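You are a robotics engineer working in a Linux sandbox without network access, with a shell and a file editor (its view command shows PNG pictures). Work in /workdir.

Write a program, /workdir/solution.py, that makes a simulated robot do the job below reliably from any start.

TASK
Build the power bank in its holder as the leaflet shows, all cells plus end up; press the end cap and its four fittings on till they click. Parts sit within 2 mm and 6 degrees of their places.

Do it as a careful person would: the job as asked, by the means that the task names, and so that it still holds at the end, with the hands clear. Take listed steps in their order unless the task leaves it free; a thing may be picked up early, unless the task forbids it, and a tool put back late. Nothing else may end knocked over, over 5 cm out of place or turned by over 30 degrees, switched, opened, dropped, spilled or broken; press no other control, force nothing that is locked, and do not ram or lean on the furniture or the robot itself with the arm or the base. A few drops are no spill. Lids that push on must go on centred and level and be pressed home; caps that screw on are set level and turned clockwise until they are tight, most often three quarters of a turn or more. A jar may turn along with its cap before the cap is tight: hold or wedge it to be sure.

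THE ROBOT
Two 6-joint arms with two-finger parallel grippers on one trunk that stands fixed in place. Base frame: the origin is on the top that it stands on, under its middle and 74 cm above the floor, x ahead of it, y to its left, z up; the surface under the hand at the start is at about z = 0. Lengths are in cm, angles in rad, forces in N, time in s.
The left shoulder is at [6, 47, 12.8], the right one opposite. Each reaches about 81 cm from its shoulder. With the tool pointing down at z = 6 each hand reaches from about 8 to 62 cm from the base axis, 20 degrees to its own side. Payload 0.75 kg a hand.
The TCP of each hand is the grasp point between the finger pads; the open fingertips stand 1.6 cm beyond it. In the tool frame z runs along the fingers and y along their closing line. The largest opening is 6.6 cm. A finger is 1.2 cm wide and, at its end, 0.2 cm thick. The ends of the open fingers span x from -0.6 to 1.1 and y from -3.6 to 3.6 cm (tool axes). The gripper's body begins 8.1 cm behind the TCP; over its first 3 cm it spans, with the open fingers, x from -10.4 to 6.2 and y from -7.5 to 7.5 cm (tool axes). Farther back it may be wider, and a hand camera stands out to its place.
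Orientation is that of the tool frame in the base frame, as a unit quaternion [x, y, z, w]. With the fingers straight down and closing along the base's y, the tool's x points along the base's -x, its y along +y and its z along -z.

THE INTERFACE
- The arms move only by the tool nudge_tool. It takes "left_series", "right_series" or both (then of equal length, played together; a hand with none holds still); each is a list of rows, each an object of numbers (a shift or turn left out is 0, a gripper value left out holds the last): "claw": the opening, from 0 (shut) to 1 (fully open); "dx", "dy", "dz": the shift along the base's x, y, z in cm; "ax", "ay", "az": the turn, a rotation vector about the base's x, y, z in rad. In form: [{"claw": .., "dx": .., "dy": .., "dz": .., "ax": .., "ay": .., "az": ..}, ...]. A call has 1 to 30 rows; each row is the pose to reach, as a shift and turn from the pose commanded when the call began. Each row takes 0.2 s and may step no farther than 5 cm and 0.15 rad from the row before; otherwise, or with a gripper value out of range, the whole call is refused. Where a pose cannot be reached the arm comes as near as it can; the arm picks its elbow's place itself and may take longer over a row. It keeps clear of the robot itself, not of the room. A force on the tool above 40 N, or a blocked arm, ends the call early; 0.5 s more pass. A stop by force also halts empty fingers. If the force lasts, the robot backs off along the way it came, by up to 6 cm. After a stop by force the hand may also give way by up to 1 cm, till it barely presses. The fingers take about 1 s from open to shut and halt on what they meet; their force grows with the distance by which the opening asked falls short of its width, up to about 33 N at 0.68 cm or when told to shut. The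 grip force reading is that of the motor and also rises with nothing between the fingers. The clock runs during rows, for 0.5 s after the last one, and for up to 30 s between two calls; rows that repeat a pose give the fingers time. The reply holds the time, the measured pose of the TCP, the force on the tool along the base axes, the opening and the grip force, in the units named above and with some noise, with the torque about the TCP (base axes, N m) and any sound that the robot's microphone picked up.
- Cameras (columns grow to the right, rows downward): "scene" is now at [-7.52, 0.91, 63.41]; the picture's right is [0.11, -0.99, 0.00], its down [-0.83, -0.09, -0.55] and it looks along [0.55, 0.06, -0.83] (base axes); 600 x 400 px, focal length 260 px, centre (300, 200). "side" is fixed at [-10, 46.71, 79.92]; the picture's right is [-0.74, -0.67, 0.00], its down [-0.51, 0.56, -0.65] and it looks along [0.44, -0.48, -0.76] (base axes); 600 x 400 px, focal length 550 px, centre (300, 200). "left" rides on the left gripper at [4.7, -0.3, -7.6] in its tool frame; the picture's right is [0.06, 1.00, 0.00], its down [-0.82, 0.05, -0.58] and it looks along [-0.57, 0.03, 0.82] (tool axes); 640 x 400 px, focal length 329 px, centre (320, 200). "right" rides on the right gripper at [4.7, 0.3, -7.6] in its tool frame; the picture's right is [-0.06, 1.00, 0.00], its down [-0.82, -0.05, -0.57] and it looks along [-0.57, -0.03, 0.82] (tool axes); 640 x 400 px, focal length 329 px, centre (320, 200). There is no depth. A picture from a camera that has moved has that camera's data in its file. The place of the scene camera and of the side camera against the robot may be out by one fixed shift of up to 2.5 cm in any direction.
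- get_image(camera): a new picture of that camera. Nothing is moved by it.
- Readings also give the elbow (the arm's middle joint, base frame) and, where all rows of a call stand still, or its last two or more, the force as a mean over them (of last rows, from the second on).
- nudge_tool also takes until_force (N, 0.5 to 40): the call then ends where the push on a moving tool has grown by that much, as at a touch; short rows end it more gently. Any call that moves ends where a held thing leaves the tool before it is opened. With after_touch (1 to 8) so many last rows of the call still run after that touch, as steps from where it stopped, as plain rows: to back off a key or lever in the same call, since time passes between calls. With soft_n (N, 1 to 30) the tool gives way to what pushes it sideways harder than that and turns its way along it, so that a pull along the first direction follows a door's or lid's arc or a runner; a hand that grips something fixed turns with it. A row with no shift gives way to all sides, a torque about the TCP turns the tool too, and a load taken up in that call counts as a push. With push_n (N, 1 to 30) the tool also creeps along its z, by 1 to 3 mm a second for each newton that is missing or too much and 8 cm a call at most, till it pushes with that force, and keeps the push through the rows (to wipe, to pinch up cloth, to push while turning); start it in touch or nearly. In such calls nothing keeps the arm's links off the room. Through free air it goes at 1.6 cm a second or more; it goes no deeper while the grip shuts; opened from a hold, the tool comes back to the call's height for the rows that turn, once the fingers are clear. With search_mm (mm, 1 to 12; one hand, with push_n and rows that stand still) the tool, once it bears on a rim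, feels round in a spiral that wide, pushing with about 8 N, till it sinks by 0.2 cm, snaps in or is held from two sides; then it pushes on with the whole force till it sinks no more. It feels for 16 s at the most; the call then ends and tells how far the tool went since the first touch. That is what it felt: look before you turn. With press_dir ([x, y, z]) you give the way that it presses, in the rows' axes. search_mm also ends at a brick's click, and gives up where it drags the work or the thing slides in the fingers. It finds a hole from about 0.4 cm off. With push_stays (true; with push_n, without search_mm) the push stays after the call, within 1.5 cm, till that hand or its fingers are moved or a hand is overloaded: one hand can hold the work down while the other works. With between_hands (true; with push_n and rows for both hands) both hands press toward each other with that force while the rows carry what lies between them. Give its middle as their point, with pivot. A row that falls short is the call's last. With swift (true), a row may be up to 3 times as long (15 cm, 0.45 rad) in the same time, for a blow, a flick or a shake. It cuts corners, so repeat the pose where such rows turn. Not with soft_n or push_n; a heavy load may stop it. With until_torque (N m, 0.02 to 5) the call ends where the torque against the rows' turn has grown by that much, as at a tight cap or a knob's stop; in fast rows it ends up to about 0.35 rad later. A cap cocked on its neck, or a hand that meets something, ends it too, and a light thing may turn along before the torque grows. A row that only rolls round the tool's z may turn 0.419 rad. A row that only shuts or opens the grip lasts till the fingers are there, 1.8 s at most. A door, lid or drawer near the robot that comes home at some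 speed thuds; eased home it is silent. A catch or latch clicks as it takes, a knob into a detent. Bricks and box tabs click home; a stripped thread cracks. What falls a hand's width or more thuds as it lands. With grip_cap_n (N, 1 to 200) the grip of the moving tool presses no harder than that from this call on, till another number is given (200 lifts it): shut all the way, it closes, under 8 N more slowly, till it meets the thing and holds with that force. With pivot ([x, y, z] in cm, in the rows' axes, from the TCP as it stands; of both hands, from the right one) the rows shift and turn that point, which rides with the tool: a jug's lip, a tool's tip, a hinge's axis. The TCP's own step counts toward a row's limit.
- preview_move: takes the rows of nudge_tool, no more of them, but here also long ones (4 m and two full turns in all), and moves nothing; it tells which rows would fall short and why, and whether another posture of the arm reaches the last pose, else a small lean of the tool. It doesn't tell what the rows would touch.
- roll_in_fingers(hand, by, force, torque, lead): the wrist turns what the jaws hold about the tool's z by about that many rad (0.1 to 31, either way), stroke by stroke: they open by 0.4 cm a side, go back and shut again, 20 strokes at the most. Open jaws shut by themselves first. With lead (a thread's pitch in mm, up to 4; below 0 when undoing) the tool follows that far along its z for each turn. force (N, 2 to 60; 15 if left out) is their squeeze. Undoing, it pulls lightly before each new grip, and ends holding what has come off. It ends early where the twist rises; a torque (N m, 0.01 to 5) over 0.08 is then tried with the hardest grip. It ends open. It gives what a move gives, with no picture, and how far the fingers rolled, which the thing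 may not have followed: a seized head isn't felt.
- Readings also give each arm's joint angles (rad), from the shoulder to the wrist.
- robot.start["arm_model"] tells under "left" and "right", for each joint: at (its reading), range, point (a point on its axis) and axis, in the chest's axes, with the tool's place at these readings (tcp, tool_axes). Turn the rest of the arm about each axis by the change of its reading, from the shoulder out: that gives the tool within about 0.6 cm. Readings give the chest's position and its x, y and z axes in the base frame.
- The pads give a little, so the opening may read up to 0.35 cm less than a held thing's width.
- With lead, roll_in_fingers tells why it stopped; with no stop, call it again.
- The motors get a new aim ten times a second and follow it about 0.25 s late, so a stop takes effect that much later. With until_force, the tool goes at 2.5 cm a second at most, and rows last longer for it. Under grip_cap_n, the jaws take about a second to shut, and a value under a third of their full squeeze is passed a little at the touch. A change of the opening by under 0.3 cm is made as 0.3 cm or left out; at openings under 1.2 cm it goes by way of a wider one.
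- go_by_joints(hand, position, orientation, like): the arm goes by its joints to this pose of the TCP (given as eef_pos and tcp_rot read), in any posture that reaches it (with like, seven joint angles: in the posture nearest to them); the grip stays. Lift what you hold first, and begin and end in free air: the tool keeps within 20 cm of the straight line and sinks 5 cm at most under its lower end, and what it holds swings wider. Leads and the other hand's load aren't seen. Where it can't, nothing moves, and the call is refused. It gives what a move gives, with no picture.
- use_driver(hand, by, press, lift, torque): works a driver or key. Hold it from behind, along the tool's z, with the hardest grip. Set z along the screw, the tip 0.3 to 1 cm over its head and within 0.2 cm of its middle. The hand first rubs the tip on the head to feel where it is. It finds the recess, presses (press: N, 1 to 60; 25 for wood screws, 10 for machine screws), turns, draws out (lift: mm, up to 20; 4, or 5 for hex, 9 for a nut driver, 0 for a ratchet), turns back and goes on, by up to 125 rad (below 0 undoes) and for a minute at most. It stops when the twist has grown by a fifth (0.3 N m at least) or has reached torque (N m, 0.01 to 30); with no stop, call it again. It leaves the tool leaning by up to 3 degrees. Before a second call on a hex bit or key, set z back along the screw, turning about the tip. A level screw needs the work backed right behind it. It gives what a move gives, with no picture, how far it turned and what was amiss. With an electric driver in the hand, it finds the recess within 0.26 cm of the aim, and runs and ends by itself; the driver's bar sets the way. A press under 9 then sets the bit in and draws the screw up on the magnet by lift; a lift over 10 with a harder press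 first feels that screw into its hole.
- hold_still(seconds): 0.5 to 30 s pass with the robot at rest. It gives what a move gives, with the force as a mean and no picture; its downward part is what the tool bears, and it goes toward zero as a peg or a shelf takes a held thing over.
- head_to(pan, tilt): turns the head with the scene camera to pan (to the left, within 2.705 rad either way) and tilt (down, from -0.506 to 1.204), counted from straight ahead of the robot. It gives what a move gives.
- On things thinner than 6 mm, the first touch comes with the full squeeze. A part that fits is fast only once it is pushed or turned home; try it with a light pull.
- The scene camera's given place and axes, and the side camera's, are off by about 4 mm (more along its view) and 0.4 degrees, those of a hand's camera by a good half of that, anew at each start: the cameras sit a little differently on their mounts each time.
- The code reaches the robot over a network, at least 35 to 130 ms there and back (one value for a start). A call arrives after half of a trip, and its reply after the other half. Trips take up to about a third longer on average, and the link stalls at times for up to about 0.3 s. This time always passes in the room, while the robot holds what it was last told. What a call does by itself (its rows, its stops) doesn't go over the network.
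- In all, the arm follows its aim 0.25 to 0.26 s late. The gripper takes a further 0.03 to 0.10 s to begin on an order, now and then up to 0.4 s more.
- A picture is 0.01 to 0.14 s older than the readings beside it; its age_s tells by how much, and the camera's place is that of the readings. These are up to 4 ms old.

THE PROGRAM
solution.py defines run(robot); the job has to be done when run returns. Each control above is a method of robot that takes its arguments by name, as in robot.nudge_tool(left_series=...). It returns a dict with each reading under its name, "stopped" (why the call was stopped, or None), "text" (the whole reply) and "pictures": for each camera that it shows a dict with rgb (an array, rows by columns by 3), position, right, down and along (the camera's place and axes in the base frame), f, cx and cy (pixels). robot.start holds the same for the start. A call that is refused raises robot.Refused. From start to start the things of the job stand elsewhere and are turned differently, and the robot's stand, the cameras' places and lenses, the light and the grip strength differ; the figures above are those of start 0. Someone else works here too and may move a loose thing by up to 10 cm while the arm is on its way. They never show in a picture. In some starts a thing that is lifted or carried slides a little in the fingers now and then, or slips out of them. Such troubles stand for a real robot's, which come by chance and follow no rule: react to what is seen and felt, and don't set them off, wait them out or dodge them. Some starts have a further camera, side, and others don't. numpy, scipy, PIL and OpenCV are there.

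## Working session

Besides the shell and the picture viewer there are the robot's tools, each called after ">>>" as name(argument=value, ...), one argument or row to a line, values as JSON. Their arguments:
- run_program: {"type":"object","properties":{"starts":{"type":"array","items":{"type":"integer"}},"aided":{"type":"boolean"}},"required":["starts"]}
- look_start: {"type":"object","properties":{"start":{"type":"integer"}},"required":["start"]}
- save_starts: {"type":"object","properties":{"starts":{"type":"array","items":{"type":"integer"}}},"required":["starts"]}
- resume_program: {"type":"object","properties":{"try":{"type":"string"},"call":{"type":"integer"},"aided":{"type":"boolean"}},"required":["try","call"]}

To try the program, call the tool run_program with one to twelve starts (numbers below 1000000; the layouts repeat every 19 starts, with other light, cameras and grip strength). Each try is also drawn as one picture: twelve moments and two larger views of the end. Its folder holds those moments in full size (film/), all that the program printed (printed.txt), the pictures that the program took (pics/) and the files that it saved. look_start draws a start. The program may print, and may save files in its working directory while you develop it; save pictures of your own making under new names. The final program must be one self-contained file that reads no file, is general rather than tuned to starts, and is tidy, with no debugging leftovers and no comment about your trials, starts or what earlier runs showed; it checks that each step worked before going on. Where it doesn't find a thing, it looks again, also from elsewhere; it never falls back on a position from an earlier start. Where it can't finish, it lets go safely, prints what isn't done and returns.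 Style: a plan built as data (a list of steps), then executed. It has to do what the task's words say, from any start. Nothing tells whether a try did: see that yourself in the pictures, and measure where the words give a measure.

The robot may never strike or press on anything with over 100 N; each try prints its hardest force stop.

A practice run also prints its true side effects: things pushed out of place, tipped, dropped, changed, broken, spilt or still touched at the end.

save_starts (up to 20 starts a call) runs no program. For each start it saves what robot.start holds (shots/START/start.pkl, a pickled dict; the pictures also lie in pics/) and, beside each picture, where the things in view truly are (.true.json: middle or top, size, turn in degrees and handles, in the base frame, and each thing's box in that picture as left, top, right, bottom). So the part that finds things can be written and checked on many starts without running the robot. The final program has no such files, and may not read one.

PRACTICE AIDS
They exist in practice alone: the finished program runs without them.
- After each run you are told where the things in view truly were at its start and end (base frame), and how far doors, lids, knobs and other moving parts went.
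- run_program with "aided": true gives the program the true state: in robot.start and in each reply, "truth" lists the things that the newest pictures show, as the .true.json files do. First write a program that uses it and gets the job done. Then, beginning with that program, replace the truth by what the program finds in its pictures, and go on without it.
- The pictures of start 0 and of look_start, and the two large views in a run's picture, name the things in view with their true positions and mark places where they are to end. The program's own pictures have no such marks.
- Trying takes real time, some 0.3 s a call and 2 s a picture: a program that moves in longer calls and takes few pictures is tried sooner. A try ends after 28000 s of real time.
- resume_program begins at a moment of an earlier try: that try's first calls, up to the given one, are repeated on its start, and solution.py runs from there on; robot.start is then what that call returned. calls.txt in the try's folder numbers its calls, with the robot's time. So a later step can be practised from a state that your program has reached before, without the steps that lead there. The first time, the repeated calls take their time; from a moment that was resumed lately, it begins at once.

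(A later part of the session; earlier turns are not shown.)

```bash
cd /workdir && cat src/70_find.py
```

```text
# ---------------------------------------------------------------- finding things

# hue from, hue to, least saturation, least brightness
HUES = dict(wood=(18, 46, 0.22, 0.17), teal=(172, 203, 0.4, 0.1), green=(110, 172, 0.4, 0.12),
            blue=(203, 240, 0.5, 0.06), purple=(245, 300, 0.3, 0.12), red=(-20, 12, 0.5, 0.2),
            orange=(12, 36, 0.64, 0.2), yellow=(44, 70, 0.42, 0.25))
UNSEEN = Thing(Kind('what may stand there', (200, 200, 7.8), []), np.eye(4))


def colour_masks(rgb):
    """Which pixels have which colour, once the picture is balanced on the wood and the mat."""
    def sort(image):
        hue, saturation, value = cv2.split(cv2.cvtColor(image.astype(np.float32), cv2.COLOR_RGB2HSV))
        masks = {name: ((hue - lo) % 360 < hi - lo) & (saturation > s) & (value > v)
                 for name, (lo, hi, s, v) in HUES.items()}
        plain = ~np.any(list(masks.values()), axis=0)
        return dict(masks, plain=plain, dark=plain & (value < 0.32))

    rgb = cv2.GaussianBlur(rgb, (0, 0), 0.6)
    masks = sort(rgb)
    gains = np.vstack([rgb[masks['wood']] / (0.70, 0.59, 0.44), rgb[masks['teal']] / (0.18, 0.60, 0.66), (1, 1, 1)])
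    return sort(rgb / np.median(gains, axis=0))


def hull(view, points):
    return cv2.convexHull(np.clip(view.project(points), -2000, 2000).astype(np.float32))[:, 0]


def along_sight(view, point, height):
    return view.on_level(view.project(point), height)


def covered(view, things):
    """The pixels that the fingers or these things take up."""
    mask = np.zeros(view.rgb.shape[:2], np.uint8)
    for thing in things:
        points = apply(thing.T, thing.outline() if thing.kind is LEAFLET else thing.kind.corners) if thing.slabs else []
        points = [p for p in points if (p - view.pos) @ view.T[:3, 2] > 1]
        if points:
            cv2.fillConvexPoly(mask, np.round(hull(view, points)).astype(np.int32), 1)
    mask = cv2.dilate(mask, np.ones((7, 7) if view.hand else (3, 3), np.uint8))
    return (mask | view.hand.near if view.hand else mask) > 0


def in_work_area(points):
    x, y = points[..., 0], points[..., 1]
    return (x > -4) & (x < 61) & (y > -38) & (y < 52) & (np.hypot(x - 6, np.abs(y) - 47) > 17)


def best_match(view, evidence, kind, rest, point, patch, yaws):
    """Score, pose and yaw with which the kind, resting so near the point, covers the evidence best in the patch."""
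    pieces = kind.pieces if kind.tumbles else [kind.corners]
    scale = view.f / np.linalg.norm(point - view.pos)
    radius = np.linalg.norm(kind.size) / 2 * scale
    zoom = min(1.0, max(50 / radius, 8 / (np.sort(kind.size)[1] * scale)))
    pad = int(3 * radius * zoom) + 12
    image = cv2.resize(evidence, None, fx=zoom, fy=zoom, interpolation=cv2.INTER_AREA)
    image = cv2.copyMakeBorder(image, *[2 * pad] * 4, cv2.BORDER_CONSTANT, value=0.3)
    middle = point + EZ * apply(rest, kind.corners)[:, 2].max() / 2
    anchor, best = view.project(middle), (-1.0, None, 0.0)
    for yaw in yaws:
        T = flat(*point, yaw)
        outlines = [(hull(view, apply(T @ rest, piece)) - anchor) * zoom for piece in pieces]
        lead = np.clip(np.ceil(4 - np.vstack(outlines).min(0)).astype(int), 0, pad)
        inside = np.zeros(np.clip(np.vstack(outlines).max(0) + lead + 5, 1, 2 * pad).astype(int)[::-1], np.uint8)
        for outline in outlines:
            cv2.fillConvexPoly(inside, np.round((outline + lead) * 16).astype(np.int32), 1, shift=4)
        ring = cv2.dilate(inside, np.ones((7, 7), np.uint8)) - inside
        template = (inside / max(inside.sum(), 1) - 0.6 * ring / max(ring.sum(), 1)).astype(np.float32)
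        (x0, y0), (x1, y1) = np.round(np.clip(patch, 0, view.size - 1) * zoom).astype(int) + 2 * pad - lead
        window = image[y0:y1 + inside.shape[0], x0:x1 + inside.shape[1]]
        _, score, _, at = cv2.minMaxLoc(cv2.matchTemplate(window, template, cv2.TM_CCORR))
        if score > best[0]:
            pixel = (np.add(at, (x0, y0)) + lead - 2 * pad + 0.5) / zoom - 0.5
            best = score, pose(view.on_level(pixel, middle[2]) - middle) @ T @ rest, yaw
    return best


def guesses(view, kind, things, near=None):
    """For each patch of the kind's colour and each way that it can rest: its likeliest pose there, with a score."""
    if view.masks is None:
        view.masks = colour_masks(view.rgb)
    hidden = covered(view, [t for t in things if t.kind is not MAT and not (t.kind is RACK and kind is CELL)])
    places = view.on_level(np.indices(view.size).T, 1.0)
    scale = view.f / np.linalg.norm((view.on_level(view.centre, 0) if near is None else near) - view.pos)
    area = np.sort(kind.size)[1] * max(kind.size) * scale ** 2
    mask = view.masks[kind.colour].astype(np.uint8)
    contours, tree = cv2.findContours(mask, cv2.RETR_CCOMP, cv2.CHAIN_APPROX_SIMPLE)
    for k, contour in enumerate(contours):
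        if tree[0, k, 3] >= 0 and cv2.contourArea(contour) < 0.5 * area:
            cv2.fillPoly(mask, [contour], 1)
    mask = cv2.morphologyEx(mask, cv2.MORPH_OPEN, np.ones((5, 5) if view.hand else (3, 3), np.uint8))
    evidence = np.where(hidden, 0.3, mask).astype(np.float32)
    wanted = in_work_area(places) & (near is None or np.linalg.norm(places - near, axis=2) < 5 + max(kind.size) / 2)
    count, _, boxes, centres = cv2.connectedComponentsWithStats(mask * (wanted & ~hidden))
    margin = np.array([[-1], [1]]) * area ** 0.5 * 0.4
    for k, rest in product(np.flatnonzero(boxes[1:, 4] > min(0.12 * area, 400)) + 1, kind.rests):
        patch, point = np.array([boxes[k, :2], boxes[k, :2] + boxes[k, 2:4]]), view.on_level(centres[k], 1) - 0.7 * EZ
        alike = not kind.turns and abs(rest[2, 2]) > 0.99
        for yaws in [[0.0]] if alike else np.split(np.arange(-180, 0, 6) * DEG, 3 if kind.tumbles else 1):
            score, T, yaw = best_match(view, evidence, kind, rest, point, patch + margin, yaws)
            if score > 0.3:
                middle = apply(T, (0, 0, kind.size[2] / 2))
                yaws = yaw + np.arange(-6, -5 if alike else 6.1, 1.5) * DEG
                around = view.project(middle) + margin
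                yield best_match(view, evidence, kind, rest, np.r_[middle[:2], 0.3], around, yaws)[:2]


def plus_mark(view, cell, end, scene):
    """How much darker and redder than its surround the middle of an end of the cell (1: top, 0: foot) is.
    None if the view does not show that end well."""
    centre, outward = apply(cell.T, (0, 0, end * CELL.size[2])), cell.T[:3, 2] * (2 * end - 1)
    points = centre + np.vstack([disc(r, n=16) for r in (0.04, 0.09, 0.14, 0.19, 0.33, 0.4)]) @ cell.T[:3, :2].T
    uv = view.project(points)
    hidden = view.look(uv, scene)[0].min() < (centre - view.pos) @ view.T[:3, 2] - 1
    if hidden or unit(view.pos - centre) @ outward < 0.4 or not view.inside(uv).all():
        return None
    red, green, _ = view.sample(uv[None])[0].T + 0.03
    inner, outer = np.split(red / green ** 2, [64])
    return np.percentile(inner, 95) / np.median(outer)


class Finder(Bench):
    """Keeps track of where the things are.  `wanted` tells how many there are of each kind."""

    def __init__(self, robot, wanted):
        super().__init__(robot)
        self.wanted = dict(sorted({RACK: 1, **wanted}.items(), key=lambda item: -sum(item[0].size)))
        self.head = np.eye(4)

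    def levels(self, thing):
        """The heights on which the thing may rest where it is: table, mat, stands, or in or on the rack."""
        def inset(under):
            return (np.array(under.kind.size) / 2 - np.abs(apply(inv(under.T), thing.middle)))[:2].min()

        if thing.kind is not RACK and any(inset(rack) > 0 for rack in self.all(RACK)):
            return [0.62, 1.8]
        on_mat = inset(self.one(MAT))
        possible = {0.0: on_mat < 0.6, 0.3: on_mat > -0.6, 1.0: thing.kind in (STRIP, BOARD, GAUGE, CAP)}
        return [level for level in possible if possible[level]]

    def settle(self, views, thing, cm):
        """Fits the thing freely, then as resting level on the ground if it seems to.  Returns how well that agrees."""
        agreement = self.locate(views, [thing], (cm, cm, 0.3), 6)
        loose, kind = thing.T, thing.kind
        up = EZ - loose[:3, 2] * loose[2, 2]
        if kind.turns or abs(loose[2, 2]) > 0.7:
            axis = np.abs(loose[2, :3]).argmax()
            up = loose[:3, axis] * np.sign(loose[2, axis])
        if unit(up)[2] > np.cos((3 + 6 / max(kind.size)) * DEG):
            rest = kind.resting(pose(rot=turn(np.cross(unit(up), EZ)) @ loose[:3, :3]))
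            height = apply(rest, (0, 0, kind.size[2] / 2))[2]
            ground = min(self.levels(thing), key=lambda level: abs(level + height - thing.middle[2]))
            thing.T = shift(*along_sight(views[-1], thing.middle, ground + height)[:2], ground) @ rest
            level = self.locate(views, [thing], (0.2, 0.2, 0.06), (0.5, 0.5, 3))
            if level > agreement - 0.12:
                return level + 0.03
        thing.T = loose
        lowest = apply(loose, kind.corners)[:, 2].min()
        return agreement - 0.05 - 0.6 * max(min(abs(lowest - level) for level in [0.0, *self.levels(thing)]) - 0.12, 0)

    def identify(self, views, kind, near=None):
        """Adds a thing of this kind that the views show; tells whether there was one."""
        found = [(*guess, view) for view in views for guess in guesses(view, kind, self.things, near)]
        best, best_mark, count = None, 1.1, 3 + (5 if kind.tumbles else 2) * len(kind.rests)
        for score, T, view in sorted(found, key=lambda guess: -guess[0])[:count]:
            if 0.5 * score + 1.11 < best_mark:
                break
            middle = Thing(kind, T).middle
            levels = [0.3] if near is None else self.levels(Thing(kind, T))
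            for level, flip in product(levels, (0, np.pi)[:1 + (kind in (BOARD, CAP))]):
                to_level = pose(along_sight(view, middle, middle[2] + level - 0.3) - middle)
                thing = Thing(kind, to_level @ T @ spin(EZ, flip))
                if near is None:
                    mark = score + self.locate(views, [thing], (1, 1, 0), (0, 0, 2))
                else:
                    mark = 0.5 * score + self.settle(views, thing, 0.4) + 0.08 * (thing.T[2, 2] > 0.9)
                if mark > best_mark and all(t.distance(thing.middle[None])[0] > 0 for t in self.all(kind)):
                    best, best_mark = thing, mark
        self.things += [best] if best else []
        return best is not None

    def overview(self):
        """A picture from the head with both arms out of the way."""
        for arm in self.arms:
            self.park(arm)
        view = View(self.robot.get_image(camera='scene')['pictures']['scene'])
        view.T = self.head @ view.T
        return view

    def find_fixtures(self):
        """Finds mat, leaflet, holder and rack from the head, and calibrates both arms on the holder."""
        for pan, tilt in ((0, 1.0), (0.25, 0.9), (-0.25, 0.9), (0, 1.15)):
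            self.robot.head_to(pan=pan, tilt=tilt)
            view, self.things = self.overview(), list(POLE)
            if all([self.identify([view], kind) for kind in (MAT, LEAFLET, HOLDER)]):
                break
        else:
            raise Trouble('the mat, the leaflet or the holder is not to be seen')
        self.identify([view], RACK)
        fixtures, holder = self.others(*POLE), self.one(HOLDER)
        frees = [Free([thing], pose(thing.pos), spread((2, 2, 0), (0, 0, 2))) for thing in fixtures]
        frees.append(Free([view], pose(view.pos), spread((0, 0, 1.5), 0.1)))
        refine([(view, thing) for thing in fixtures], frees, self.things)
        base, seen = Thing(BASE, raised(holder.T, 0.8)), holder.T
        base.built = True
        self.things.append(base)
        with self.high_up():
            for arm in self.arms:
                self.calibrate(arm, arm is self.arms[0])
        for body in (view, *[thing for thing in fixtures if thing is not holder]):
            body.T = holder.T @ inv(seen) @ body.T
        self.head = view.T @ inv(view.read)

    @contextmanager
    def high_up(self):
        """Keeps the arms above anything that may stand on the table."""
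        for arm in self.arms:
            if arm.T[2, 3] < 11:
                arm.follow(arm.line(raised(arm.T, 11 - arm.T[2, 3]), 1.5))
        self.things.append(UNSEEN)
        try:
            yield
        finally:
            self.things.remove(UNSEEN)

    def missing(self):
        return [kind for kind, count in self.wanted.items() if len(self.all(kind)) < count]

    def clue(self, view, visited):
        """Where the picture most plainly shows something that no known thing accounts for; None if nowhere."""
        picture = np.round(view.rgb * 255).astype(np.uint8)
        ground = cv2.medianBlur(picture, 25).astype(np.float32)
        odd = np.linalg.norm(picture - ground, axis=2) / (np.linalg.norm(ground, axis=2) + 20)
        odd = cv2.GaussianBlur(odd, (0, 0), 1.0)
        masks, places = colour_masks(view.rgb), view.on_level(np.indices(view.size).T, 1.0)
        coloured = np.any([masks[kind.colour] for kind in self.missing()], axis=0)
        score = (np.minimum(odd, 0.5) + 0.3 * coloured) * (odd > 0.2) * in_work_area(places)
        score[covered(view, [thing for thing in self.things if thing.kind not in (MAT, RACK)])] = 0
        for point in visited:
            score[np.linalg.norm(places - point, axis=2) < 4] = 0
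        if not score.any():
            return None
        score -= (score > 0) * 0.002 * np.linalg.norm(places - visited[-1], axis=2) if visited else 0
        return places[np.unravel_index(score.argmax(), score.shape)]

    def search(self, places):
        """Looks till all parts are known: at the given places, then where the head sees something, then everywhere."""
        visited, overview = [], None
        raster = [p for p in lattice(np.arange(2, 58, 9.0), np.arange(-34, 48, 9.0), [1], 0)[:, :3] if in_work_area(p)]
        with self.high_up():
            while [kind for kind in self.missing() if kind is not RACK]:
                point = places[len(visited)] if len(visited) < len(places) else None
                if point is None and len(visited) < 30:
                    overview = overview or self.overview()
                    point = self.clue(overview, visited)
                if point is None:
                    raster = [p for p in raster if min(np.linalg.norm(p - q) for q in visited + [np.full(3, 99)]) > 4]
                    if not raster:
                        raise Trouble('the %s is nowhere to be seen' % self.missing()[-1].name)
                    point = raster[0]
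                visited.append(point)
                self.examine(point)

    def examine(self, point):
        """Looks at a place steeply and at a slant, and brings up to date what is known to lie there."""
        for swings, arm in product(((0, 30, -30), (60, -60, 90, -90)), self.nearest(point)):
            T = tool_pose(point, arm.bearing(point))
            looks = [list(islice(self.viewpoints(arm, T, point, at, swings), 5))
                     for at in ((-12, -1.5, 11), (-2, 1.5, 12))]
            views = [view for look in looks for view in self.first_view(arm, look)] if all(looks) else []
            if len(views) == 2:
                return self.take_stock(views, point)

    def take_stock(self, views, point):
        """Forgets the things near the point that the views no longer show, and adds the missing ones that they do."""
        for thing in self.others(*POLE, UNSEEN):
            if thing.built or thing.kind in (HOLDER, LEAFLET) or thing.distance(point[None])[0] > 5:
                continue
            T, edges = thing.T, [Edges(view, thing, self.things) for view in views]
            if min(map(len, edges)) > (60 if thing.kind in (MAT, RACK) else 15):
                if self.locate(views, [thing], (0.3, 0.3, 0), (0, 0, 0.1 if thing.kind is MAT else 2)) < 0.4:
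                    thing.T = T
                    self.things = self.others(thing) if thing.kind is not MAT else self.things
        kinds = self.missing()
        while any([self.identify(views, kind, point) for kind in kinds]):
            kinds = self.missing()

    def read_poles(self, cell, views):
        """Turns the cell's pose end for end if the views show that its plus end is the other one.
        Tells whether they show an end at all."""
        for end in (1, 0):
            marks = [mark for mark in (plus_mark(view, cell, end, self.things) for view in views) if mark is not None]
            if marks:
                if (max(marks) > 1.7) != end:
                    cell.T = cell.T @ shift(z=CELL.size[2]) @ spin(EX, np.pi)
                return True
        return False

    def look_at_end(self, cell):
        """Finds out which end of a lying cell is plus."""
        for arm, askew, end in product(self.nearest(cell.middle), (0, 25, -25, 45, -45), (0, 1)):
            point, inward = apply(cell.T, (0, 0, end * CELL.size[2])), cell.T[:3, 2] * (1 - 2 * end)
            T = tool_pose(point, np.arctan2(inward[1], inward[0]))
            views = self.first_view(arm, self.viewpoints(arm, T, point, (-7, 0, 5), [askew]))
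            if views and self.locate(views, [cell], (0.5, 0.5, 0.06), (0.5, 0.5, 6), slide=20) < 0.5:
                raise Trouble('the cell is not where it was', cell)
            if self.read_poles(cell, views):
                return
        raise Trouble('neither end of a lying cell can be seen')
```

```bash
cd /workdir && cat src/50_arm.py src/55_space.py
```

```text
# ---------------------------------------------------------------- the arms

class Trouble(Exception):
    """A step went wrong.  `lost` is the thing, if any, whose place is no longer known."""

    def __init__(self, what, lost=None):
        super().__init__(what)
        self.lost = lost


class NoWay(Trouble):
    """The arm cannot get there."""


class Chain:
    """The kinematics of one arm, with the errors of its joint readings."""

    JOINTS = [0, 1, 3, 4, 5, 6]
    UNSURE = np.r_[[2.5 * DEG] * 6, [0.6 * DEG] * 4, [0.5] * 3, [0.4 * DEG] * 3]

    def __init__(self, model, chest):
        self.at, self.range, points, axes = (np.array(model[key], float)[self.JOINTS]
                                             for key in ('at', 'range', 'point', 'axis'))
        self.points, self.axes = apply(chest, points), unit(axes) @ chest[:3, :3].T
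        self.home = chest @ pose(model['tcp'], Rotation.from_matrix(np.array(model['tool_axes']).T).as_matrix())
        self.shoulder = self.points[1]
        self.errors = np.zeros(len(self.UNSURE))

    def nominal(self, q):
        """The tool's pose, its Jacobian and the places of the joints, if the readings were true."""
        R, t, axes, points = np.eye(3), np.zeros(3), [], []
        for axis, point, angle in zip(self.axes, self.points, q - self.at):
            axes.append(R @ axis)
            points.append(R @ point + t)
            R = R @ turn(axis * angle)
            t = points[-1] - R @ point
        T, axes, points = pose(t, R) @ self.home, np.array(axes), np.array(points)
        return T, np.vstack([np.cross(axes, T[:3, 3] - points).T, axes.T]), points

    def bent(self, q, errors=None):
        """The same with the errors: offsets of the joints, their sag under gravity and a shift of the whole arm."""
        errors = self.errors if errors is None else errors
        T, J, _ = self.nominal(q)
        lever = (J[2] - 12 * np.cross(J[3:].T, T[:3, 2])[:, 2]) / 50
        T, J, points = self.nominal(q + errors[:6] + np.r_[0, errors[6:10], 0] * lever)
        return step6(errors[10:]) @ T, J, points

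    def tool(self, q):
        return self.bent(q)[0]

    def solve(self, T, q, model=None):
        """The joints near q that bring the tool to T, or None."""
        for _ in range(20):
            now, J, _ = (model or self.bent)(q)
            dq = np.linalg.solve(J + 1e-9 * np.eye(6), gap6(now, T))
            size = np.abs(dq).max()
            q = q + dq * min(1.0, 0.5 / max(size, 1e-9))
            if size < 2e-5:
                return q
        return None

    def posture(self, T):
        """The joints for T with the elbow up and the wrist bent down, or None if a joint would be near its end."""
        wrist = T[:3, 3] - 20 * T[:3, 2] - self.shoulder
        if np.linalg.norm(wrist) > 59.0:
            return None
        q = self.at.copy()
        before = self.points[4] - self.shoulder
        q[0] = wrap(q[0] + (np.arctan2(wrist[1], wrist[0]) - np.arctan2(before[1], before[0])) * self.axes[0, 2])
        q[1:5] = 0.4, 1.1, 0.0, 1.5
        now, J, _ = self.nominal(q)
        spun = now[:3, :3].T @ T[:3, :3]
        q[5] += np.arctan2(spun[1, 0] - spun[0, 1], spun[0, 0] + spun[1, 1]) * np.sign(J[3:, 5] @ now[:3, 2])
        q = self.solve(T, q)
        if q is None:
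            return None
        q[5] = wrap(q[5])
        return q if self.usable(q, 0.08) else None

    def usable(self, q, margin):
        """Whether the posture is clear of the joints' ends and of awkward folds, with the elbow over the stand."""
        inside = (q > self.range[:, 0] + margin).all() and (q < self.range[:, 1] - margin).all()
        elbow = abs(self.shoulder[1]) + (8.0 - 30.6 * np.sin(q[1] + 0.2)) * np.sin(q[0]) + 3 * abs(np.cos(q[0]))
        bent = q[2] > 0.25 + 3.5 * margin and q[4] > 0.2 + margin and abs(q[3]) < 1.8 - margin
        return inside and bent and elbow < 58.5 - 6 * margin


class Arm:
    """Moves one arm.  Friction keeps each joint behind its aim, so the aim is set that far ahead (`slack`)."""

    BAND = np.array([2.2, 14.0, 6.0, 3.5, 7.0, 3.5]) * 1e-3
    GIVE = np.array([0, 5.0, 5.0, 0, 20.0, 0]) * 1e-5  # rad for each N cm

    def __init__(self, robot, side):
        self.robot, self.side = robot, side
        start = robot.start
        chest = pose(start['chest position'], Rotation.from_matrix(np.array(start['chest axes']).T).as_matrix())
        self.chain = Chain(start['arm_model'][side], chest)
        self.slack = np.zeros(6)
        self.held = self.grip = self.settled = None
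        self.clicked = False
        self.take(start)
        self.full = self.width
        self.mount = inv(self.read) @ View(start['pictures'][side]).T

    def take(self, reply):
        self.reply = reply
        self.read = pose(reply[self.side + '_eef_pos'], Rotation.from_quat(reply[self.side + '_tcp_rot']).as_matrix())
        q = np.array(reply[self.side + '_joint angles'])[Chain.JOINTS]
        exact = self.chain.solve(self.read, q, self.chain.nominal)
        self.q = q if exact is None else exact
        self.width, self.force = reply[self.side + '_width'], reply[self.side + '_force']
        if self.held:
            self.held.T = self.T @ self.grip

    @property
    def T(self):
        return self.chain.tool(self.q)

    def bearing(self, point):
        """The direction from the shoulder to the point."""
        return np.arctan2(*(point - self.chain.shoulder)[1::-1])

    def view(self):
        view = View(self.robot.get_image(camera=self.side)['pictures'][self.side], self.T @ self.mount)
        view.hand = Fingers(view, self.mount, self.width)
        return view

    def send(self, rows, width=None):
        """Runs rows of shifts and turns; tells whether they ran to their end."""
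        series = [dict(zip(('dx', 'dy', 'dz', 'ax', 'ay', 'az'), map(float, row))) for row in rows]
        if width is not None:
            series = [dict(row, claw=float(np.clip(width / self.full, 0, 1))) for row in series]
        try:
            self.take(self.robot.nudge_tool(**{self.side + '_series': series}))
        except self.robot.Refused as refusal:
            raise NoWay('the %s arm refuses: %s' % (self.side, refusal)) from None
        heard = str(self.reply.get('heard'))
        self.clicked = (self.clicked or 'snap' in heard or 'click' in heard) and 'pop' not in heard
        if self.reply['stopped']:
            self.slack = np.zeros(6)
        return not self.reply['stopped']

    def jaws(self, width):
        return self.send(np.zeros((2, 6)), width)

    def relax(self):
        """Takes the slack out of the aim, so that the arm does not creep on."""
        row, self.slack = -self.chain.nominal(self.q)[1] @ self.slack, np.zeros(6)
        self.send([row])

    def press(self):
        """Leans straight down, 3 N harder each time, till it clicks; then eases off, but not so far as to pull."""
        J = self.chain.nominal(self.q)[1]
        lean, count = -3 * J[2] * self.GIVE, 0
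        while count < 16 and not self.clicked and self.force[2] < 27 and np.linalg.norm(self.force) < 35:
            if not self.send([J @ lean]):
                return
            count += 1
        back = count / 2 if self.clicked else count
        if count and self.send(np.linspace(0, -back * J @ lean, 5)[1:]):
            self.slack = self.slack + (count - back) * lean

    def follow(self, path, width=None, rest=0):
        """Runs through a list of joint angles, and rests for some rows at its end."""
        path = list(path) + [path[-1]] * rest
        for first in range(0, len(path), 28):
            origin, before, rows = self.chain.tool(self.q + self.slack), path[first - 1] if first else self.q, []
            last = np.zeros(6)
            for q in path[first:first + 28]:
                self.slack = np.where(np.abs(q - before) > 3e-4, np.sign(q - before) * self.BAND, self.slack)
                step = gap6(origin, self.chain.tool(q + self.slack)) - last
                last = last + step / max(1.0, np.linalg.norm(step[:3]) / 4.8, np.linalg.norm(step[3:]) / 0.14)
                rows.append(last)
                before = q
            if not self.send(rows, width):
                return False
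        return True

    def error(self, T, point):
        """The shift of a point in the tool's frame, and the turn, that are missing to pose T."""
        return gap6(self.T @ pose(point), T @ pose(point))

    def creep(self, want):
        """A short shift and turn of the tool.  The arm ignores tiny turns, so a turn starts with a wiggle."""
        turning, roll = want[3:].any(), self.T[:3, 2]
        used, J = np.repeat([1, turning], 3), self.chain.nominal(self.q)[1]
        n = int(np.ceil(max(np.linalg.norm(want[:3]) / 0.5, np.linalg.norm(want[3:]) / 0.05, 0.5)))
        shares, wiggle = np.arange(1, n + 1)[:, None] / n, np.zeros((n + turning, 6))
        if turning:
            shares = np.vstack([shares[:1] / 2, shares])
            wiggle[:-1, 3:] = roll * 0.02
        step = want.copy()
        for _ in range(25):
            rows, slack = shares * step + wiggle, self.slack
            aims = np.linalg.solve(J, rows.T).T
            for change in np.diff(aims, axis=0, prepend=0):
                slack = np.clip(slack + change, -self.BAND, self.BAND)
            step += (want - J @ (aims[-1] - slack + self.slack)) * used
        before = self.q
        if not self.send(rows):
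            return False
        went = self.q - before
        self.slack = np.where((np.abs(went) > 4e-3) & (not turning), np.sign(went) * self.BAND, slack)
        return True

    def steer(self, T, point, turning=False, gain=1.0):
        """One short step down that brings a point in the tool's frame to where it is at pose T."""
        want = self.error(T, point) * np.r_[gain, gain, 1, [turning] * 3]
        want[2] = min(want[2], -0.05)
        want[:3] -= np.cross(want[3:], self.T[:3, :3] @ point)
        if not self.creep(want):
            raise Trouble('the hand met something')
        return self.error(T, point)

    def line(self, T, cm=1.0, q=None):
        """The joint angles along the straight way to T, as far as the arm reaches."""
        path = [self.q if q is None else q]
        start = self.chain.tool(path[0])
        gap = gap6(start, T)
        n = int(np.ceil(max(np.linalg.norm(gap[:3]) / cm, np.linalg.norm(gap[3:]) / 0.07, 0.5)))
        for k in range(1, n + 1):
            q = self.chain.solve(moved(start, gap * k / n), path[-1])
            if q is None or not self.chain.usable(q, 0.02):
                break
            path.append(q)
        return path[1:] or path

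    def arc(self, start, goal):
        """The joint angles between two postures, all joints in step, easing in and out."""
        speeds = np.array([self.chain.nominal(q)[1] @ (goal - start) for q in np.linspace(start, goal, 5)])
        n = max(np.linalg.norm(speeds[:, :3], axis=1).max() / 3.0, np.linalg.norm(speeds[:, 3:], axis=1).max() / 0.1)
        steps = np.r_[0.5, np.ones(int(n)), 0.5]
        return [start + (goal - start) * part for part in np.cumsum(steps) / steps.sum()]
# ---------------------------------------------------------------- keeping clear

def lattice(xs, ys, zs, radius):
    """Balls (x, y, z, radius) on a grid."""
    points = np.stack(np.meshgrid(xs, ys, zs), -1).reshape(-1, 3)
    return np.c_[points, np.full(len(points), radius)]


def finger_balls():
    balls = []
    for z in (1.4, 0.8, 0.1, -0.7, -1.6, -2.5, -3.5, -5.0, -6.5):
        part = min((1.46 - z) / 5, 1.2)
        xs, ys = np.linspace(-0.11 - 1.8 * part, 0.94 + 0.9 * part, 3), (0.5 * part + 0.1, 2.6 * part + 0.2)
        balls.append(lattice(xs, ys, [z], 0.1 + 0.35 * part))
    return np.vstack(balls)


FINGER = finger_balls()
PALM = np.vstack([lattice((-2, 0, 2), np.linspace(-6.8, 6.8, 9), [-8.8], 1.4),
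                  lattice((3.5, 5.3), (-1, 1), [-8.2], 1.6),
                  lattice((-9.6, -7, -4.5), (-1.5, 1.5), (-11.3, -13.5), 1.6),
                  lattice([0], [0], (-12, -15, -18, -21), 4.5)])
POLE = [Thing(Kind('foot of the pole', (10.6, 10.6, 7.6), [Slab(disc(4.7), 0, 5, 'grey')], turns=0), np.eye(4)),
        Thing(Kind('pole', (7.2, 7.2, 70), [], turns=0), spin(EY, -5 * DEG))]


def room(arm, q, width, obstacles, load=None, table=True):
    """How far the arm in posture q, with the points `load` in its tool frame, stays from table and obstacles."""
    T, _, joints = arm.chain.bent(q)
    finger = FINGER + (0, width / 2, 0, 0)
    balls = np.vstack([finger, finger * (1, -1, 1, 1), PALM] + ([] if load is None else [np.c_[load, load[:, 0] * 0]]))
    points = np.vstack([apply(T, balls[:, :3]), np.linspace(joints[2], joints[4], 7)])
    radii = np.r_[balls[:, 3], np.full(7, 4.0)]
    least = (points[:, 2] - radii).min() if table else 5.0
    for thing in obstacles:
        near = np.linalg.norm(points - thing.middle, axis=1) - radii < np.linalg.norm(thing.kind.size) / 2 + least
        if near.any():
            least = min(least, (thing.distance(points[near]) - radii[near]).min())
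    return least


def lifted(arm, q, height):
    """Posture q with the arm swung up, at the shoulder while that leans forward, till the tool is that high."""
    q = q.copy()
    while arm.chain.tool(q)[2, 3] < height and q[2] > 0.4:
        q[1 if q[1] > -0.1 else 2] -= 0.02
        q[4] += 0.02 * (q[4] < 2.05)
    return q


def detour(arm, goal, free):
    """A way to the posture `goal`, found by growing a tree from each end toward random postures; or None."""
    def grow(tree, target):
        branch = min(tree, key=lambda vias: np.linalg.norm((vias[-1] - target) * (3, 3, 2, 1, 1, 0.6)))
        steps = arm.arc(branch[-1], target)
        clear = list(takewhile(free, steps))
        tree.append(branch + clear[-1:])
        return tree[-1], len(clear) == len(steps)

    chance, trees = np.random.default_rng(0), [[[arm.q]], [[goal]]]
    for order in (1, -1) * 150:
        first, second = trees[::order]
        target = arm.q + (goal - arm.q) * chance.random() + chance.normal(size=6) * (0.3, 0.3, 0.4, 0.3, 0.4, 0.8)
        one = grow(first, target)[0]
        other, met = grow(second, one[-1])
        if met:
            vias, path = (one + other[-2::-1])[::order], []
            while len(vias) > 1:
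                far = next((k for k in range(len(vias) - 1, 1, -1) if all(map(free, arm.arc(vias[0], vias[k])))), 1)
                path, vias = path + arm.arc(vias[0], vias[far]) + [vias[far]], vias[far:]
            return path
    return None


def route(arm, goal, width, obstacles):
    """The lowest of some plain ways to the posture `goal` that keeps clear, else a detour, else None."""
    load = apply(arm.grip, arm.held.outline()) if arm.held else None
    ends = np.array([room(arm, q, width, obstacles, load) for q in (arm.q, goal)])
    tips = np.array([arm.chain.tool(q)[:3, 3] for q in (arm.q, goal)])

    def free(q, margin=0.9, plumb=True, climb=0.8):
        """Whether there is that margin, or nearly as much room as at an end close by, and the hand has climbed."""
        tip = arm.chain.tool(q)[:3, 3]
        away = np.linalg.norm((tips - tip) * (1, 1, not plumb), axis=1)
        return (arm.chain.usable(q, 0) and tip[2] > min(11, *(tips[:, 2] + climb * away - 0.5)) * (climb > 0)
                and room(arm, q, width, obstacles, load) >= min(margin, *(ends - 0.15 + 0.1 * margin * away)))

    for margin, plumb in ((1.5, 0), (1.5, 3), (0.7, 0), (0.7, 3), (0.7, 7)):
        up, down = ([q] + (arm.line(raised(arm.chain.tool(q), plumb), q=q) if plumb else []) for q in (arm.q, goal))
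        for height, drawn_in in ((0, 0), (11, 0), (14, 0), (18, 0), (23, 0), (18, 0.4), (25, 0.4), (25, -0.4)):
            vias = [lifted(arm, q, height) for q in (up[-1], down[-1])]
            if drawn_in:
                vias.insert(1, lifted(arm, sum(vias) / 2 + np.array([0, -0.7, 1, 0, -0.3, 0]) * drawn_in, height))
            path = list(up)
            for q in vias + down[-1:]:
                if np.abs(q - path[-1]).max() > 1e-6:
                    path += arm.arc(path[-1], q)
            path = path[1:] + down[-2::-1] or [goal]
            if all(free(q, margin, plumb, 0) for q in path):
                return path
    return detour(arm, goal, free)
```

```bash
cd /workdir && cat src/60_bench.py src/30_parts.py src/45_hand.py
```

```text
# ---------------------------------------------------------------- the bench: what is where, and how the arms get there

def facing(rot, point, seen_at):
    """The tool's pose, turned as `rot`, that has the point at these tool coordinates."""
    return pose(point - rot[:3, :3] @ seen_at, rot[:3, :3])


class Bench:
    """The two arms and the things that are known."""

    # from where the holder is looked at to calibrate an arm: heading, lean, height, opening
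    STATIONS = ((10, 12, 20, 6.6), (0, 8, 11, 6.6), (50, 0, 10, 6.6), (100, -10, 10, 5.2), (-40, 10, 10, 6.6),
                (-85, -10, 10, 4), (0, 35, 10, 6.6), (-25, 20, 15, 2.5), (10, 12, 20, 1))

    def __init__(self, robot):
        self.robot = robot
        self.arms = [Arm(robot, side) for side in ('left', 'right')]
        self.things = list(POLE)

    def all(self, kind):
        return [thing for thing in self.things if thing.kind is kind]

    def one(self, kind):
        return self.all(kind)[0]

    def others(self, *these):
        return [thing for thing in self.things if thing not in these]

    def nearest(self, point):
        return sorted(self.arms, key=lambda arm: np.linalg.norm(point - arm.chain.shoulder))

    # -- moving

    def fits(self, arm, T, width, *ignored, load=None):
        """The room that the arm has at pose T; less than none if it is out of reach."""
        q = arm.chain.posture(T)
        return -9.0 if q is None else room(arm, q, width, self.others(arm.held, *ignored), load)

    def viewpoints(self, arm, T, point, seen_at, swings=(0, 30, -30, 60, -60, 90, -90)):
        """Free poses, turned much as T, that have the point near these tool coordinates; the likest first."""
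        outward = np.cross(unit((point - arm.chain.shoulder) * (1, 1, 0)), EZ)
        for swing, side, farther, lean in product(swings, (1, 0), (0, 2, 4, 7), (0, 8, -8, 16, -16, 25, -25)):
            rot = spin(outward, lean * DEG) @ spin(EZ, swing * DEG) @ T
            look = facing(rot, point, np.multiply(seen_at, (1, side, 1)) + (-0.5 * farther, 0, farther))
            if self.fits(arm, look, arm.full) > 1.0:
                yield look

    def first_view(self, arm, looks, width=None, rest=2):
        """A list with a picture from the first of these poses that the hand can get to, fully open if not told."""
        for look in islice(looks, 5):
            with suppress(NoWay):
                self.travel(arm, look, width or arm.full, rest)
                return [arm.view()]
        return []

    def look_at(self, arm, T, point, seen_at):
        """A picture of the point, taken with the hand open and turned much as T."""
        for view in self.first_view(arm, self.viewpoints(arm, T, point, seen_at)):
            return view
        raise NoWay('the %s hand cannot get a view' % arm.side)

    def park(self, arm):
        if np.linalg.norm(arm.T[:3, 3] - self.home(arm)[:3, 3]) > 6:
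            self.go(arm, self.home(arm), None if arm.held else arm.full, 0)

    def travel(self, arm, T, width=None, rest=2):
        for other in self.arms:
            if other is not arm:
                self.park(other)
        self.go(arm, T, width, rest)

    def go(self, arm, T, width, rest):
        goal = arm.chain.posture(T)
        path = goal is not None and route(arm, goal, max(width or 0, arm.width), self.others(arm.held))
        if not path:
            raise NoWay('the %s arm has no free way' % arm.side)
        if width is not None:
            rest = max(rest, int(abs(width - arm.width) + 1) - len(path))
        if not arm.follow(path, width, rest):
            raise Trouble('the %s arm was stopped: %s' % (arm.side, arm.reply['stopped']))

    @staticmethod
    def home(arm):
        return tool_pose(arm.chain.shoulder * (1, 0.9, 0) + (18, 0, 24), 0)

    # -- measuring

    def locate(self, views, things, cm, deg, slide=0):
        """Fits the things, as one, to the views.  They may be off by these shifts and turns along and about the
        base axes.  Returns how well the views agree with the result."""
        lead, view = things[0], views[-1]
        if slide:
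            edges = [e for e in (Edges(view, thing, self.things) for thing in things) if len(e)]
            if not edges:
                return 0.0
            point = apply(edges[0].body.T, edges[0].p.mean(0))
            jump = pose(view.on_level(view.project(point) + best_slide(edges, slide), point[2]) - point)
            for thing in things:
                thing.T = jump @ thing.T
        turns = np.broadcast_to(deg, 3) * (1, 1, lead.kind.turns > 0 or abs(lead.T[2, 2]) < 0.9)
        frees = [Free(things, pose(lead.middle), spread(cm, turns))]
        for v in views:
            apart = np.linalg.norm(gap6(v.T, view.T) * (0.01, 0.01, 0.01, 1, 1, 1))
            frees.append(Free([v], v.T, spread(0.01 + 0.15 * apart, 0.04 + 0.3 * apart)))
        poses, start = [v.T for v in views], lead.T
        spans = (8, 6, 4, 3, 2, 2) if slide else (4, 3, 2, 2)
        agreement = pooled(refine(list(product(views, things)), frees, self.things, spans))
        for v, T in zip(views, poses):
            v.T = T
        if not lead.kind.turns:
            lead.T = lead.T @ spin(EZ, -yaw_of(inv(start) @ lead.T))
        return agreement

    def track(self, views, view, things, cm, deg):
        """Adds the view to the list and fits the things to it, if it shows them near their places."""
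        before = [thing.T for thing in things]
        best, poses = 0.45, before
        for slide in (0, 10, 30):
            for thing, T in zip(things, before):
                thing.T = T
            overall = self.locate([*views, view], things, cm, deg, slide)
            mark = min(overall, pooled([Edges(view, thing, self.things) for thing in things])) - slide / 300
            if mark > best:
                best, poses = mark, [thing.T for thing in things]
            if best > 0.72:
                break
        for thing, T in zip(things, poses):
            thing.T = T
        views += [view] * (poses is not before)

    def calibrate(self, arm, first):
        """Looks at the holder from all round and fits the errors of the arm's readings and of its camera's mount."""
        holder, base, chain, mount = self.one(HOLDER), self.one(BASE), arm.chain, arm.mount
        guess = holder.T
        ahead = arm.bearing(holder.pos)
        inward = np.sign(chain.shoulder[1])
        unsure = np.r_[chain.UNSURE, [0.25] * 3, [0.3 * DEG] * 3, np.array([3, 3, 0.1]) * (1 if first else 1e-4)]
        x, shots = np.zeros(len(unsure)), []

        def unpack(x):
            return x[:16], mount @ step6(x[16:22]), guess @ flat(x[22], x[23], 0, x[24])

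        def misfit(x):
            errors, camera, place = unpack(x)
            found = [weight @ log6(inv(place @ seen) @ chain.bent(q, errors)[0] @ camera)
                     for q, seen, weight, _ in shots]
            return np.concatenate(found + [shot[3].misfit(camera) * 0.7 for shot in shots[2:]] + [x / unsure])

        for heading, lean, height, width in self.STATIONS:
            aim = np.array([4.7 - (height + 7.6) * np.tan((21 if width > 4.5 else 14) * DEG), 0, height])
            turned = [tool_pose((0, 0, 0), ahead + heading * DEG * inward, (lean + more) * DEG)
                      for more in (0, 8 if abs(heading) < 90 else -8)]
            options = [raised(facing(rot, base.middle, aim), up) for up in (0, 2, 4) for rot in turned]
            views = self.first_view(arm, (T for T in options if self.fits(arm, T, arm.full) > 1.5), width, 3)
            if not views:
                continue
            view, reach = views[0], (75, 40, 40, 14)[min(len(shots), 3)]
            du, dv = best_slide([Edges(view, thing, self.things) for thing in (holder, base)], reach) / view.f
            view.T = view.T @ step6(np.array([0, 0, 0, dv, -du, 0]))
            free, play = Free([view], view.T, spread(1, 3)), Free([base], base.T, spread((0.03, 0.03, 0), (0, 0, 0.2)))
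            edges = refine([(view, holder), (view, base)], [free, play], self.things, (12, 9, 6, 4, 3, 2))
            if edges[0].agreement() < 0.6:
                continue
            weight = np.linalg.inv(np.linalg.cholesky(free.cov + spread(0.008, 0.03)))
            shots.append((arm.q, inv(holder.T) @ view.T, weight, view.hand))
            for shot in shots[2:]:
                shot[3].measure(arm.mount, 9 if len(shots) < 6 else 4)
            x = least_squares(misfit, x, x_scale=unsure, loss='soft_l1', f_scale=1.5, max_nfev=12).x
            chain.errors, arm.mount, holder.T = unpack(x)
            base.T = raised(holder.T, 0.8)
        if len(shots) < 5:
            raise Trouble('the %s hand could not see the holder well enough' % arm.side)
# ---------------------------------------------------------------- the parts (x is the long axis, z = 0 the foot)

CORNERS = ((1, 1), (1, -1), (-1, 1), (-1, -1))
BORES = (np.arange(6) - 2.5) * 2.058
PORTS, WINDOW, BUTTON, LENS = (-4.41, -2.0), 0.8, 3.3, 5.0


def decal(outline, z, colour, edges='t'):
    return Slab(outline, z - 0.01, z + 0.002, colour, edges=edges)


def corner_pieces(x, y, inner, thick, length, *rest, **more):
    """An L-shaped piece in each corner of the rectangle (+-x, +-y)."""
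    ell = np.array([(x, inner), (x, y), (x - length, y), (x - length, y - thick[1]),
                    (x - thick[0], y - thick[1]), (x - thick[0], inner)])
    return [Slab((ell * (sx, sy))[::sx * sy], *rest, **more) for sx, sy in CORNERS]


def knob(colour, stem):
    return [Slab(disc(0.59), 0.51, 1.04, colour, rounded=True), Slab(disc(stem, n=12), 0, 0.51, colour, rounded=True)]


@dataclass(eq=False)
class Kind:
    """`colour` is what it is found by, `lies` the turns about x and y in which it may rest, `turns` in how many turns
    about z it looks the same (0: in all), `tip` how low the fingertips grip it and `leans` how the hand may lean."""
    name: str
    size: tuple
    slabs: list
    colour: str = 'plain'
    lies: tuple = ((0, 0),)
    turns: int = 2
    tip: float = 0.0
    leans: tuple = (0, 6, 12, -6)

    @cached_property
    def pieces(self):
        """The outer corners of each slab."""
        return [np.vstack([np.c_[s.a, np.full(len(s.a), z)][~s.in_hole] for z in (s.z0, s.z1)]) for s in self.slabs]

    @cached_property
    def corners(self):
        return np.vstack(self.pieces)

    @property
    def tumbles(self):
        return len(self.lies) > 2

    @cached_property
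    def rests(self):
        return [self.resting(spin(EX, x * DEG) @ spin(EY, y * DEG)) for x, y in self.lies]

    def resting(self, rot):
        """Its pose when it lies on the ground turned like this, with its middle over the origin."""
        return pose((*-apply(rot, (0, 0, self.size[2] / 2))[:2], -apply(rot, self.corners)[:, 2].min())) @ rot


TUMBLES = (0, 0), (65, 0), (-65, 0), (90, 0), (-90, 0), (180, 0)
MAT = Kind('mat', (68, 28, 0.3), [Slab(rect(68, 28, r=1.0), 0, 0.3, 'teal', edges='tb')], 'teal')
LEAFLET = Kind('leaflet', (42, 1, 29.7), [
    Slab(rect(42, 0.05), 0, 29.7, 'white', edges='bv', rounded=True)], lies=((-27, 0),))
RACK = Kind('rack', (12.4, 9.2, 1.5), [
    Slab(rect(12.4, 9.2), 0, 1.5, 'white', [disc(1.0, *at) for at in product((-4.2, 0, 4.2), (-2.7, 2.7))],
         edges='tbv')])
HOLDER = Kind('holder', (17, 8, 0.8), [
    Slab(rect(17, 8, r=0.57), 0, 0.77, 'steel'),
    *corner_pieces(7.408, 2.293, 0.17, (0.72, 0.72), 2.119, 0.77, 2.0, 'brass')])
BASE = Kind('base', (14.8, 3.6, 2.39), [
    Slab(rect(13.1, 2.9, r=0.45), 0, 1.2, 'base', edges=''),
    Slab(rect(12.638, 2.417, r=0.3), 1.2, 2.39, 'base', [disc(0.939, x) for x in BORES], wall='bore', edges='h')])
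CELL = Kind('cell', (1.82, 1.82, 6.5), [
    Slab(disc(0.91), 0.06, 6.44, 'purple', rounded=True), Slab(disc(0.665), 6.44, 6.5, 'white', edges='t'),
    Slab(disc(0.665), 0, 0.06, 'tin', edges='')],
    'purple', ((0, 0), (90, 0)), turns=0, tip=4.7, leans=(10, 18, 26, 0, -8))
SPACER = Kind('spacer', (12.63, 2.44, 1.36), [
    Slab(rect(12.63, 2.44, r=0.25), 0, 0.72, 'orange', [rect(12.0, 1.9)], edges='bv'),
    Slab(rect(12.63, 2.44, r=0.25), 0.72, 0.82, 'orange', [disc(0.41, x) for x in BORES], edges='thf'),
    *corner_pieces(6.228, 1.181, 0.4, (0.3, 0.15), 0.9, 0.82, 1.36, 'orange', edges='t'),
    *[Slab(rect(1.5, 0.35, 5.1 * sx, 0.85 * sy), 0.82, 1.1, 'orange', edges='') for sx, sy in CORNERS]],
    'orange', tip=0.2, leans=(6, 12, 0, 18, -6))
STRIP = Kind('contact strip', (11.22, 1.11, 0.28), [
    Slab(rect(11.22, 1.11), 0, 0.23, 'brown'), Slab(rect(11.0, 0.8), 0.23, 0.29, 'tin', edges=''),
    *[decal(disc(0.19, x, n=12), 0.29, 'gold') for x in BORES]], turns=1, tip=-0.06)
BOARD = Kind('board', (11.83, 2.02, 0.8), [
    Slab(rect(11.83, 2.02, r=0.12), 0, 0.16, 'green', edges='tb'),
    *[Slab(rect(1.45, 0.725, x), 0.16, 0.805, 'tin', side='green', edges='t') for x in (-4.425, -2.013)],
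    Slab(rect(2.257, 1.464, WINDOW), 0.16, 0.395, 'black', [rect(2.1, 1.3, WINDOW)]),
    Slab(rect(0.615, 0.615, 3.313), 0.16, 0.495, 'tin', side='green', edges='t'),
    Slab(disc(0.205, 5.05, n=12), 0.16, 0.745, 'white')], 'green', turns=1, tip=-0.15)
GAUGE = Kind('gauge', (2.02, 1.22, 0.6), [
    Slab(rect(2.02, 1.22), 0, 0.6, 'white'), decal(rect(1.805, 0.995), 0.6, 'base')], turns=1, tip=0.33)
SLEEVE = Kind('sleeve', (13.16, 2.89, 7.1), [
    Slab(rect(13.16, 2.89, r=0.47), 0, 7.1, 'blue', [rect(12.815, 2.545, r=0.3)], wall='navy', edges='tbvh')],
    'blue', tip=5.0, leans=(10, 18, 26, 0))
CAP = Kind('end cap', (13.16, 2.93, 1.0), [
    Slab(rect(13.16, 2.93, r=0.52), 0.155, 1.0, 'white', edges='tbv'),
    Slab(rect(12.6, 2.4), 0, 0.155, 'grey', edges=''),
    *[decal(rect(1.27, 0.565, x), 1.0, 'base') for x in PORTS], decal(rect(2.18, 1.275, 0.81), 1.0, 'black'),
    decal(disc(0.347, BUTTON, n=16), 1.0, 'base'), decal(disc(0.395, LENS, n=16), 1.0, 'base')],
    turns=1, tip=0.3, leans=(6, 12, 0, 18))
RED = Kind('red button', (1.2, 1.2, 1.15), knob('red', 0.3), 'red', TUMBLES, turns=0, tip=0.65)
YELLOW = Kind('yellow lens', (1.2, 1.2, 1.15), knob('yellow', 0.35), 'yellow', TUMBLES, turns=0, tip=0.65)
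COVER = Kind('port cover', (1.68, 0.99, 1.05), [
    Slab(rect(1.68, 0.98, r=0.12), 0.56, 1.01, 'black', rounded=True),
    Slab(rect(1.18, 0.5), 0, 0.56, 'black', rounded=True)],
    'dark', (*TUMBLES, (0, 66), (0, -66), (0, 90), (0, -90)), tip=0.65)


class Thing(Body):
    """One part of a kind, where it was last seen."""

    def __init__(self, kind, T):
        super().__init__(kind.slabs, T)
        self.kind, self.built = kind, False

    @property
    def middle(self):
        return apply(self.T, (0, 0, self.kind.size[2] / 2))

    def outline(self):
        """Points all over its box."""
        x, y, z = (np.linspace(-s / 2, s / 2, int(s / 1.5) + 2) for s in self.kind.size)
        grid = np.stack(np.meshgrid(x, y, z + self.kind.size[2] / 2), -1).reshape(-1, 3)
        return grid if self.kind.turns else grid * (0.8, 0.8, 1)

    def distance(self, points):
        """How far the points lie outside its box or cylinder; less than none inside."""
        half = np.array(self.kind.size) / 2
        p = np.abs(apply(inv(self.T), points) - (0, 0, half[2]))
        if self.kind.turns:
            out = p - half
        else:
            out = np.c_[np.hypot(p[:, 0], p[:, 1]) - half[0], p[:, 2] - half[2]]
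        return np.linalg.norm(np.maximum(out, 0), axis=1) + np.minimum(out.max(1), 0)
class Fingers:
    """The outline of both fingers in their own camera's picture.  `mount` is the camera's pose in the tool frame."""

    RIM = np.array([(1.82, 2.59, -3.5), (0.94, 0.0, 1.46), (-0.11, 0.0, 1.46), (-1.88, 0.49, -3.5)])
    ROOT = np.array([(-1.88, 9.0, -3.5), (1.0, 9.0, -3.5)])
    KNUCKLE = np.array([(2.35, 1.0, -4.0), (2.35, 9.0, -4.0), (0.0, 9.0, -5.0), (0.0, 1.0, -5.0)])

    def __init__(self, view, mount, width):
        self.view, self.width = view, width
        self.mask = np.zeros(view.rgb.shape[:2], np.uint8)
        for side in (-1, 1):
            for outline in (np.vstack([self.RIM, self.ROOT]), self.KNUCKLE):
                cv2.fillPoly(self.mask, [np.round(self.pixels(outline, side, mount) * 16).astype(np.int32)], 1, shift=4)
        self.near = cv2.dilate(self.mask, np.ones((9, 9), np.uint8))

    def pixels(self, points, side, mount):
        p = apply(inv(mount), (points + (0, self.width / 2, 0)) * (1, side, 1))
        return p[:, :2] / p[:, 2:] * self.view.f + self.view.centre

    @staticmethod
    def at(mask, uv):
        return mask[np.clip(np.round(uv[:, 1]).astype(int), 0, mask.shape[0] - 1),
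                    np.clip(np.round(uv[:, 0]).astype(int), 0, mask.shape[1] - 1)] > 0

    def cast(self, uv, reach, colour):
        hidden = self.at(self.mask, uv)
        reach[hidden], colour[hidden] = 1.0, paint('black')

    def rims(self, mount):
        """For the three edges at the end of each finger: where it starts, where it ends, and its outward normal."""
        for side in (-1, 1):
            uv = self.pixels(self.RIM, side, mount)
            for start, toward, part in ((1, 0, 0.4), (1, 2, 1.0), (2, 3, 0.6)):
                a, b = uv[start], uv[start] + (uv[toward] - uv[start]) * part
                normal = unit((b - a)[::-1] * (1, -1))
                yield a, b, normal * np.sign(normal @ (a - uv.mean(0)))

    def measure(self, mount, span):
        """Finds those edges in the picture."""
        s, self.seen = np.arange(-span, span, 0.1), []
        for a, b, normal in self.rims(mount):
            points = a + np.linspace(0.2, 0.8, 5)[:, None] * (b - a)
            line = points[:, None] + normal * s[:, None]
            level = sum(self.view.sample(line + normal[::-1] * (k, -k)) for k in range(-2, 3)).mean(2) / 5
            slope = gaussian_filter1d(level, 7, axis=1, order=1) * 10
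            self.seen.append((points + normal * s[slope.argmax(1), None])[slope.max(1) > 0.03])

    def misfit(self, mount):
        return np.concatenate([(seen - a) @ normal for (a, _, normal), seen in zip(self.rims(mount), self.seen)])
```

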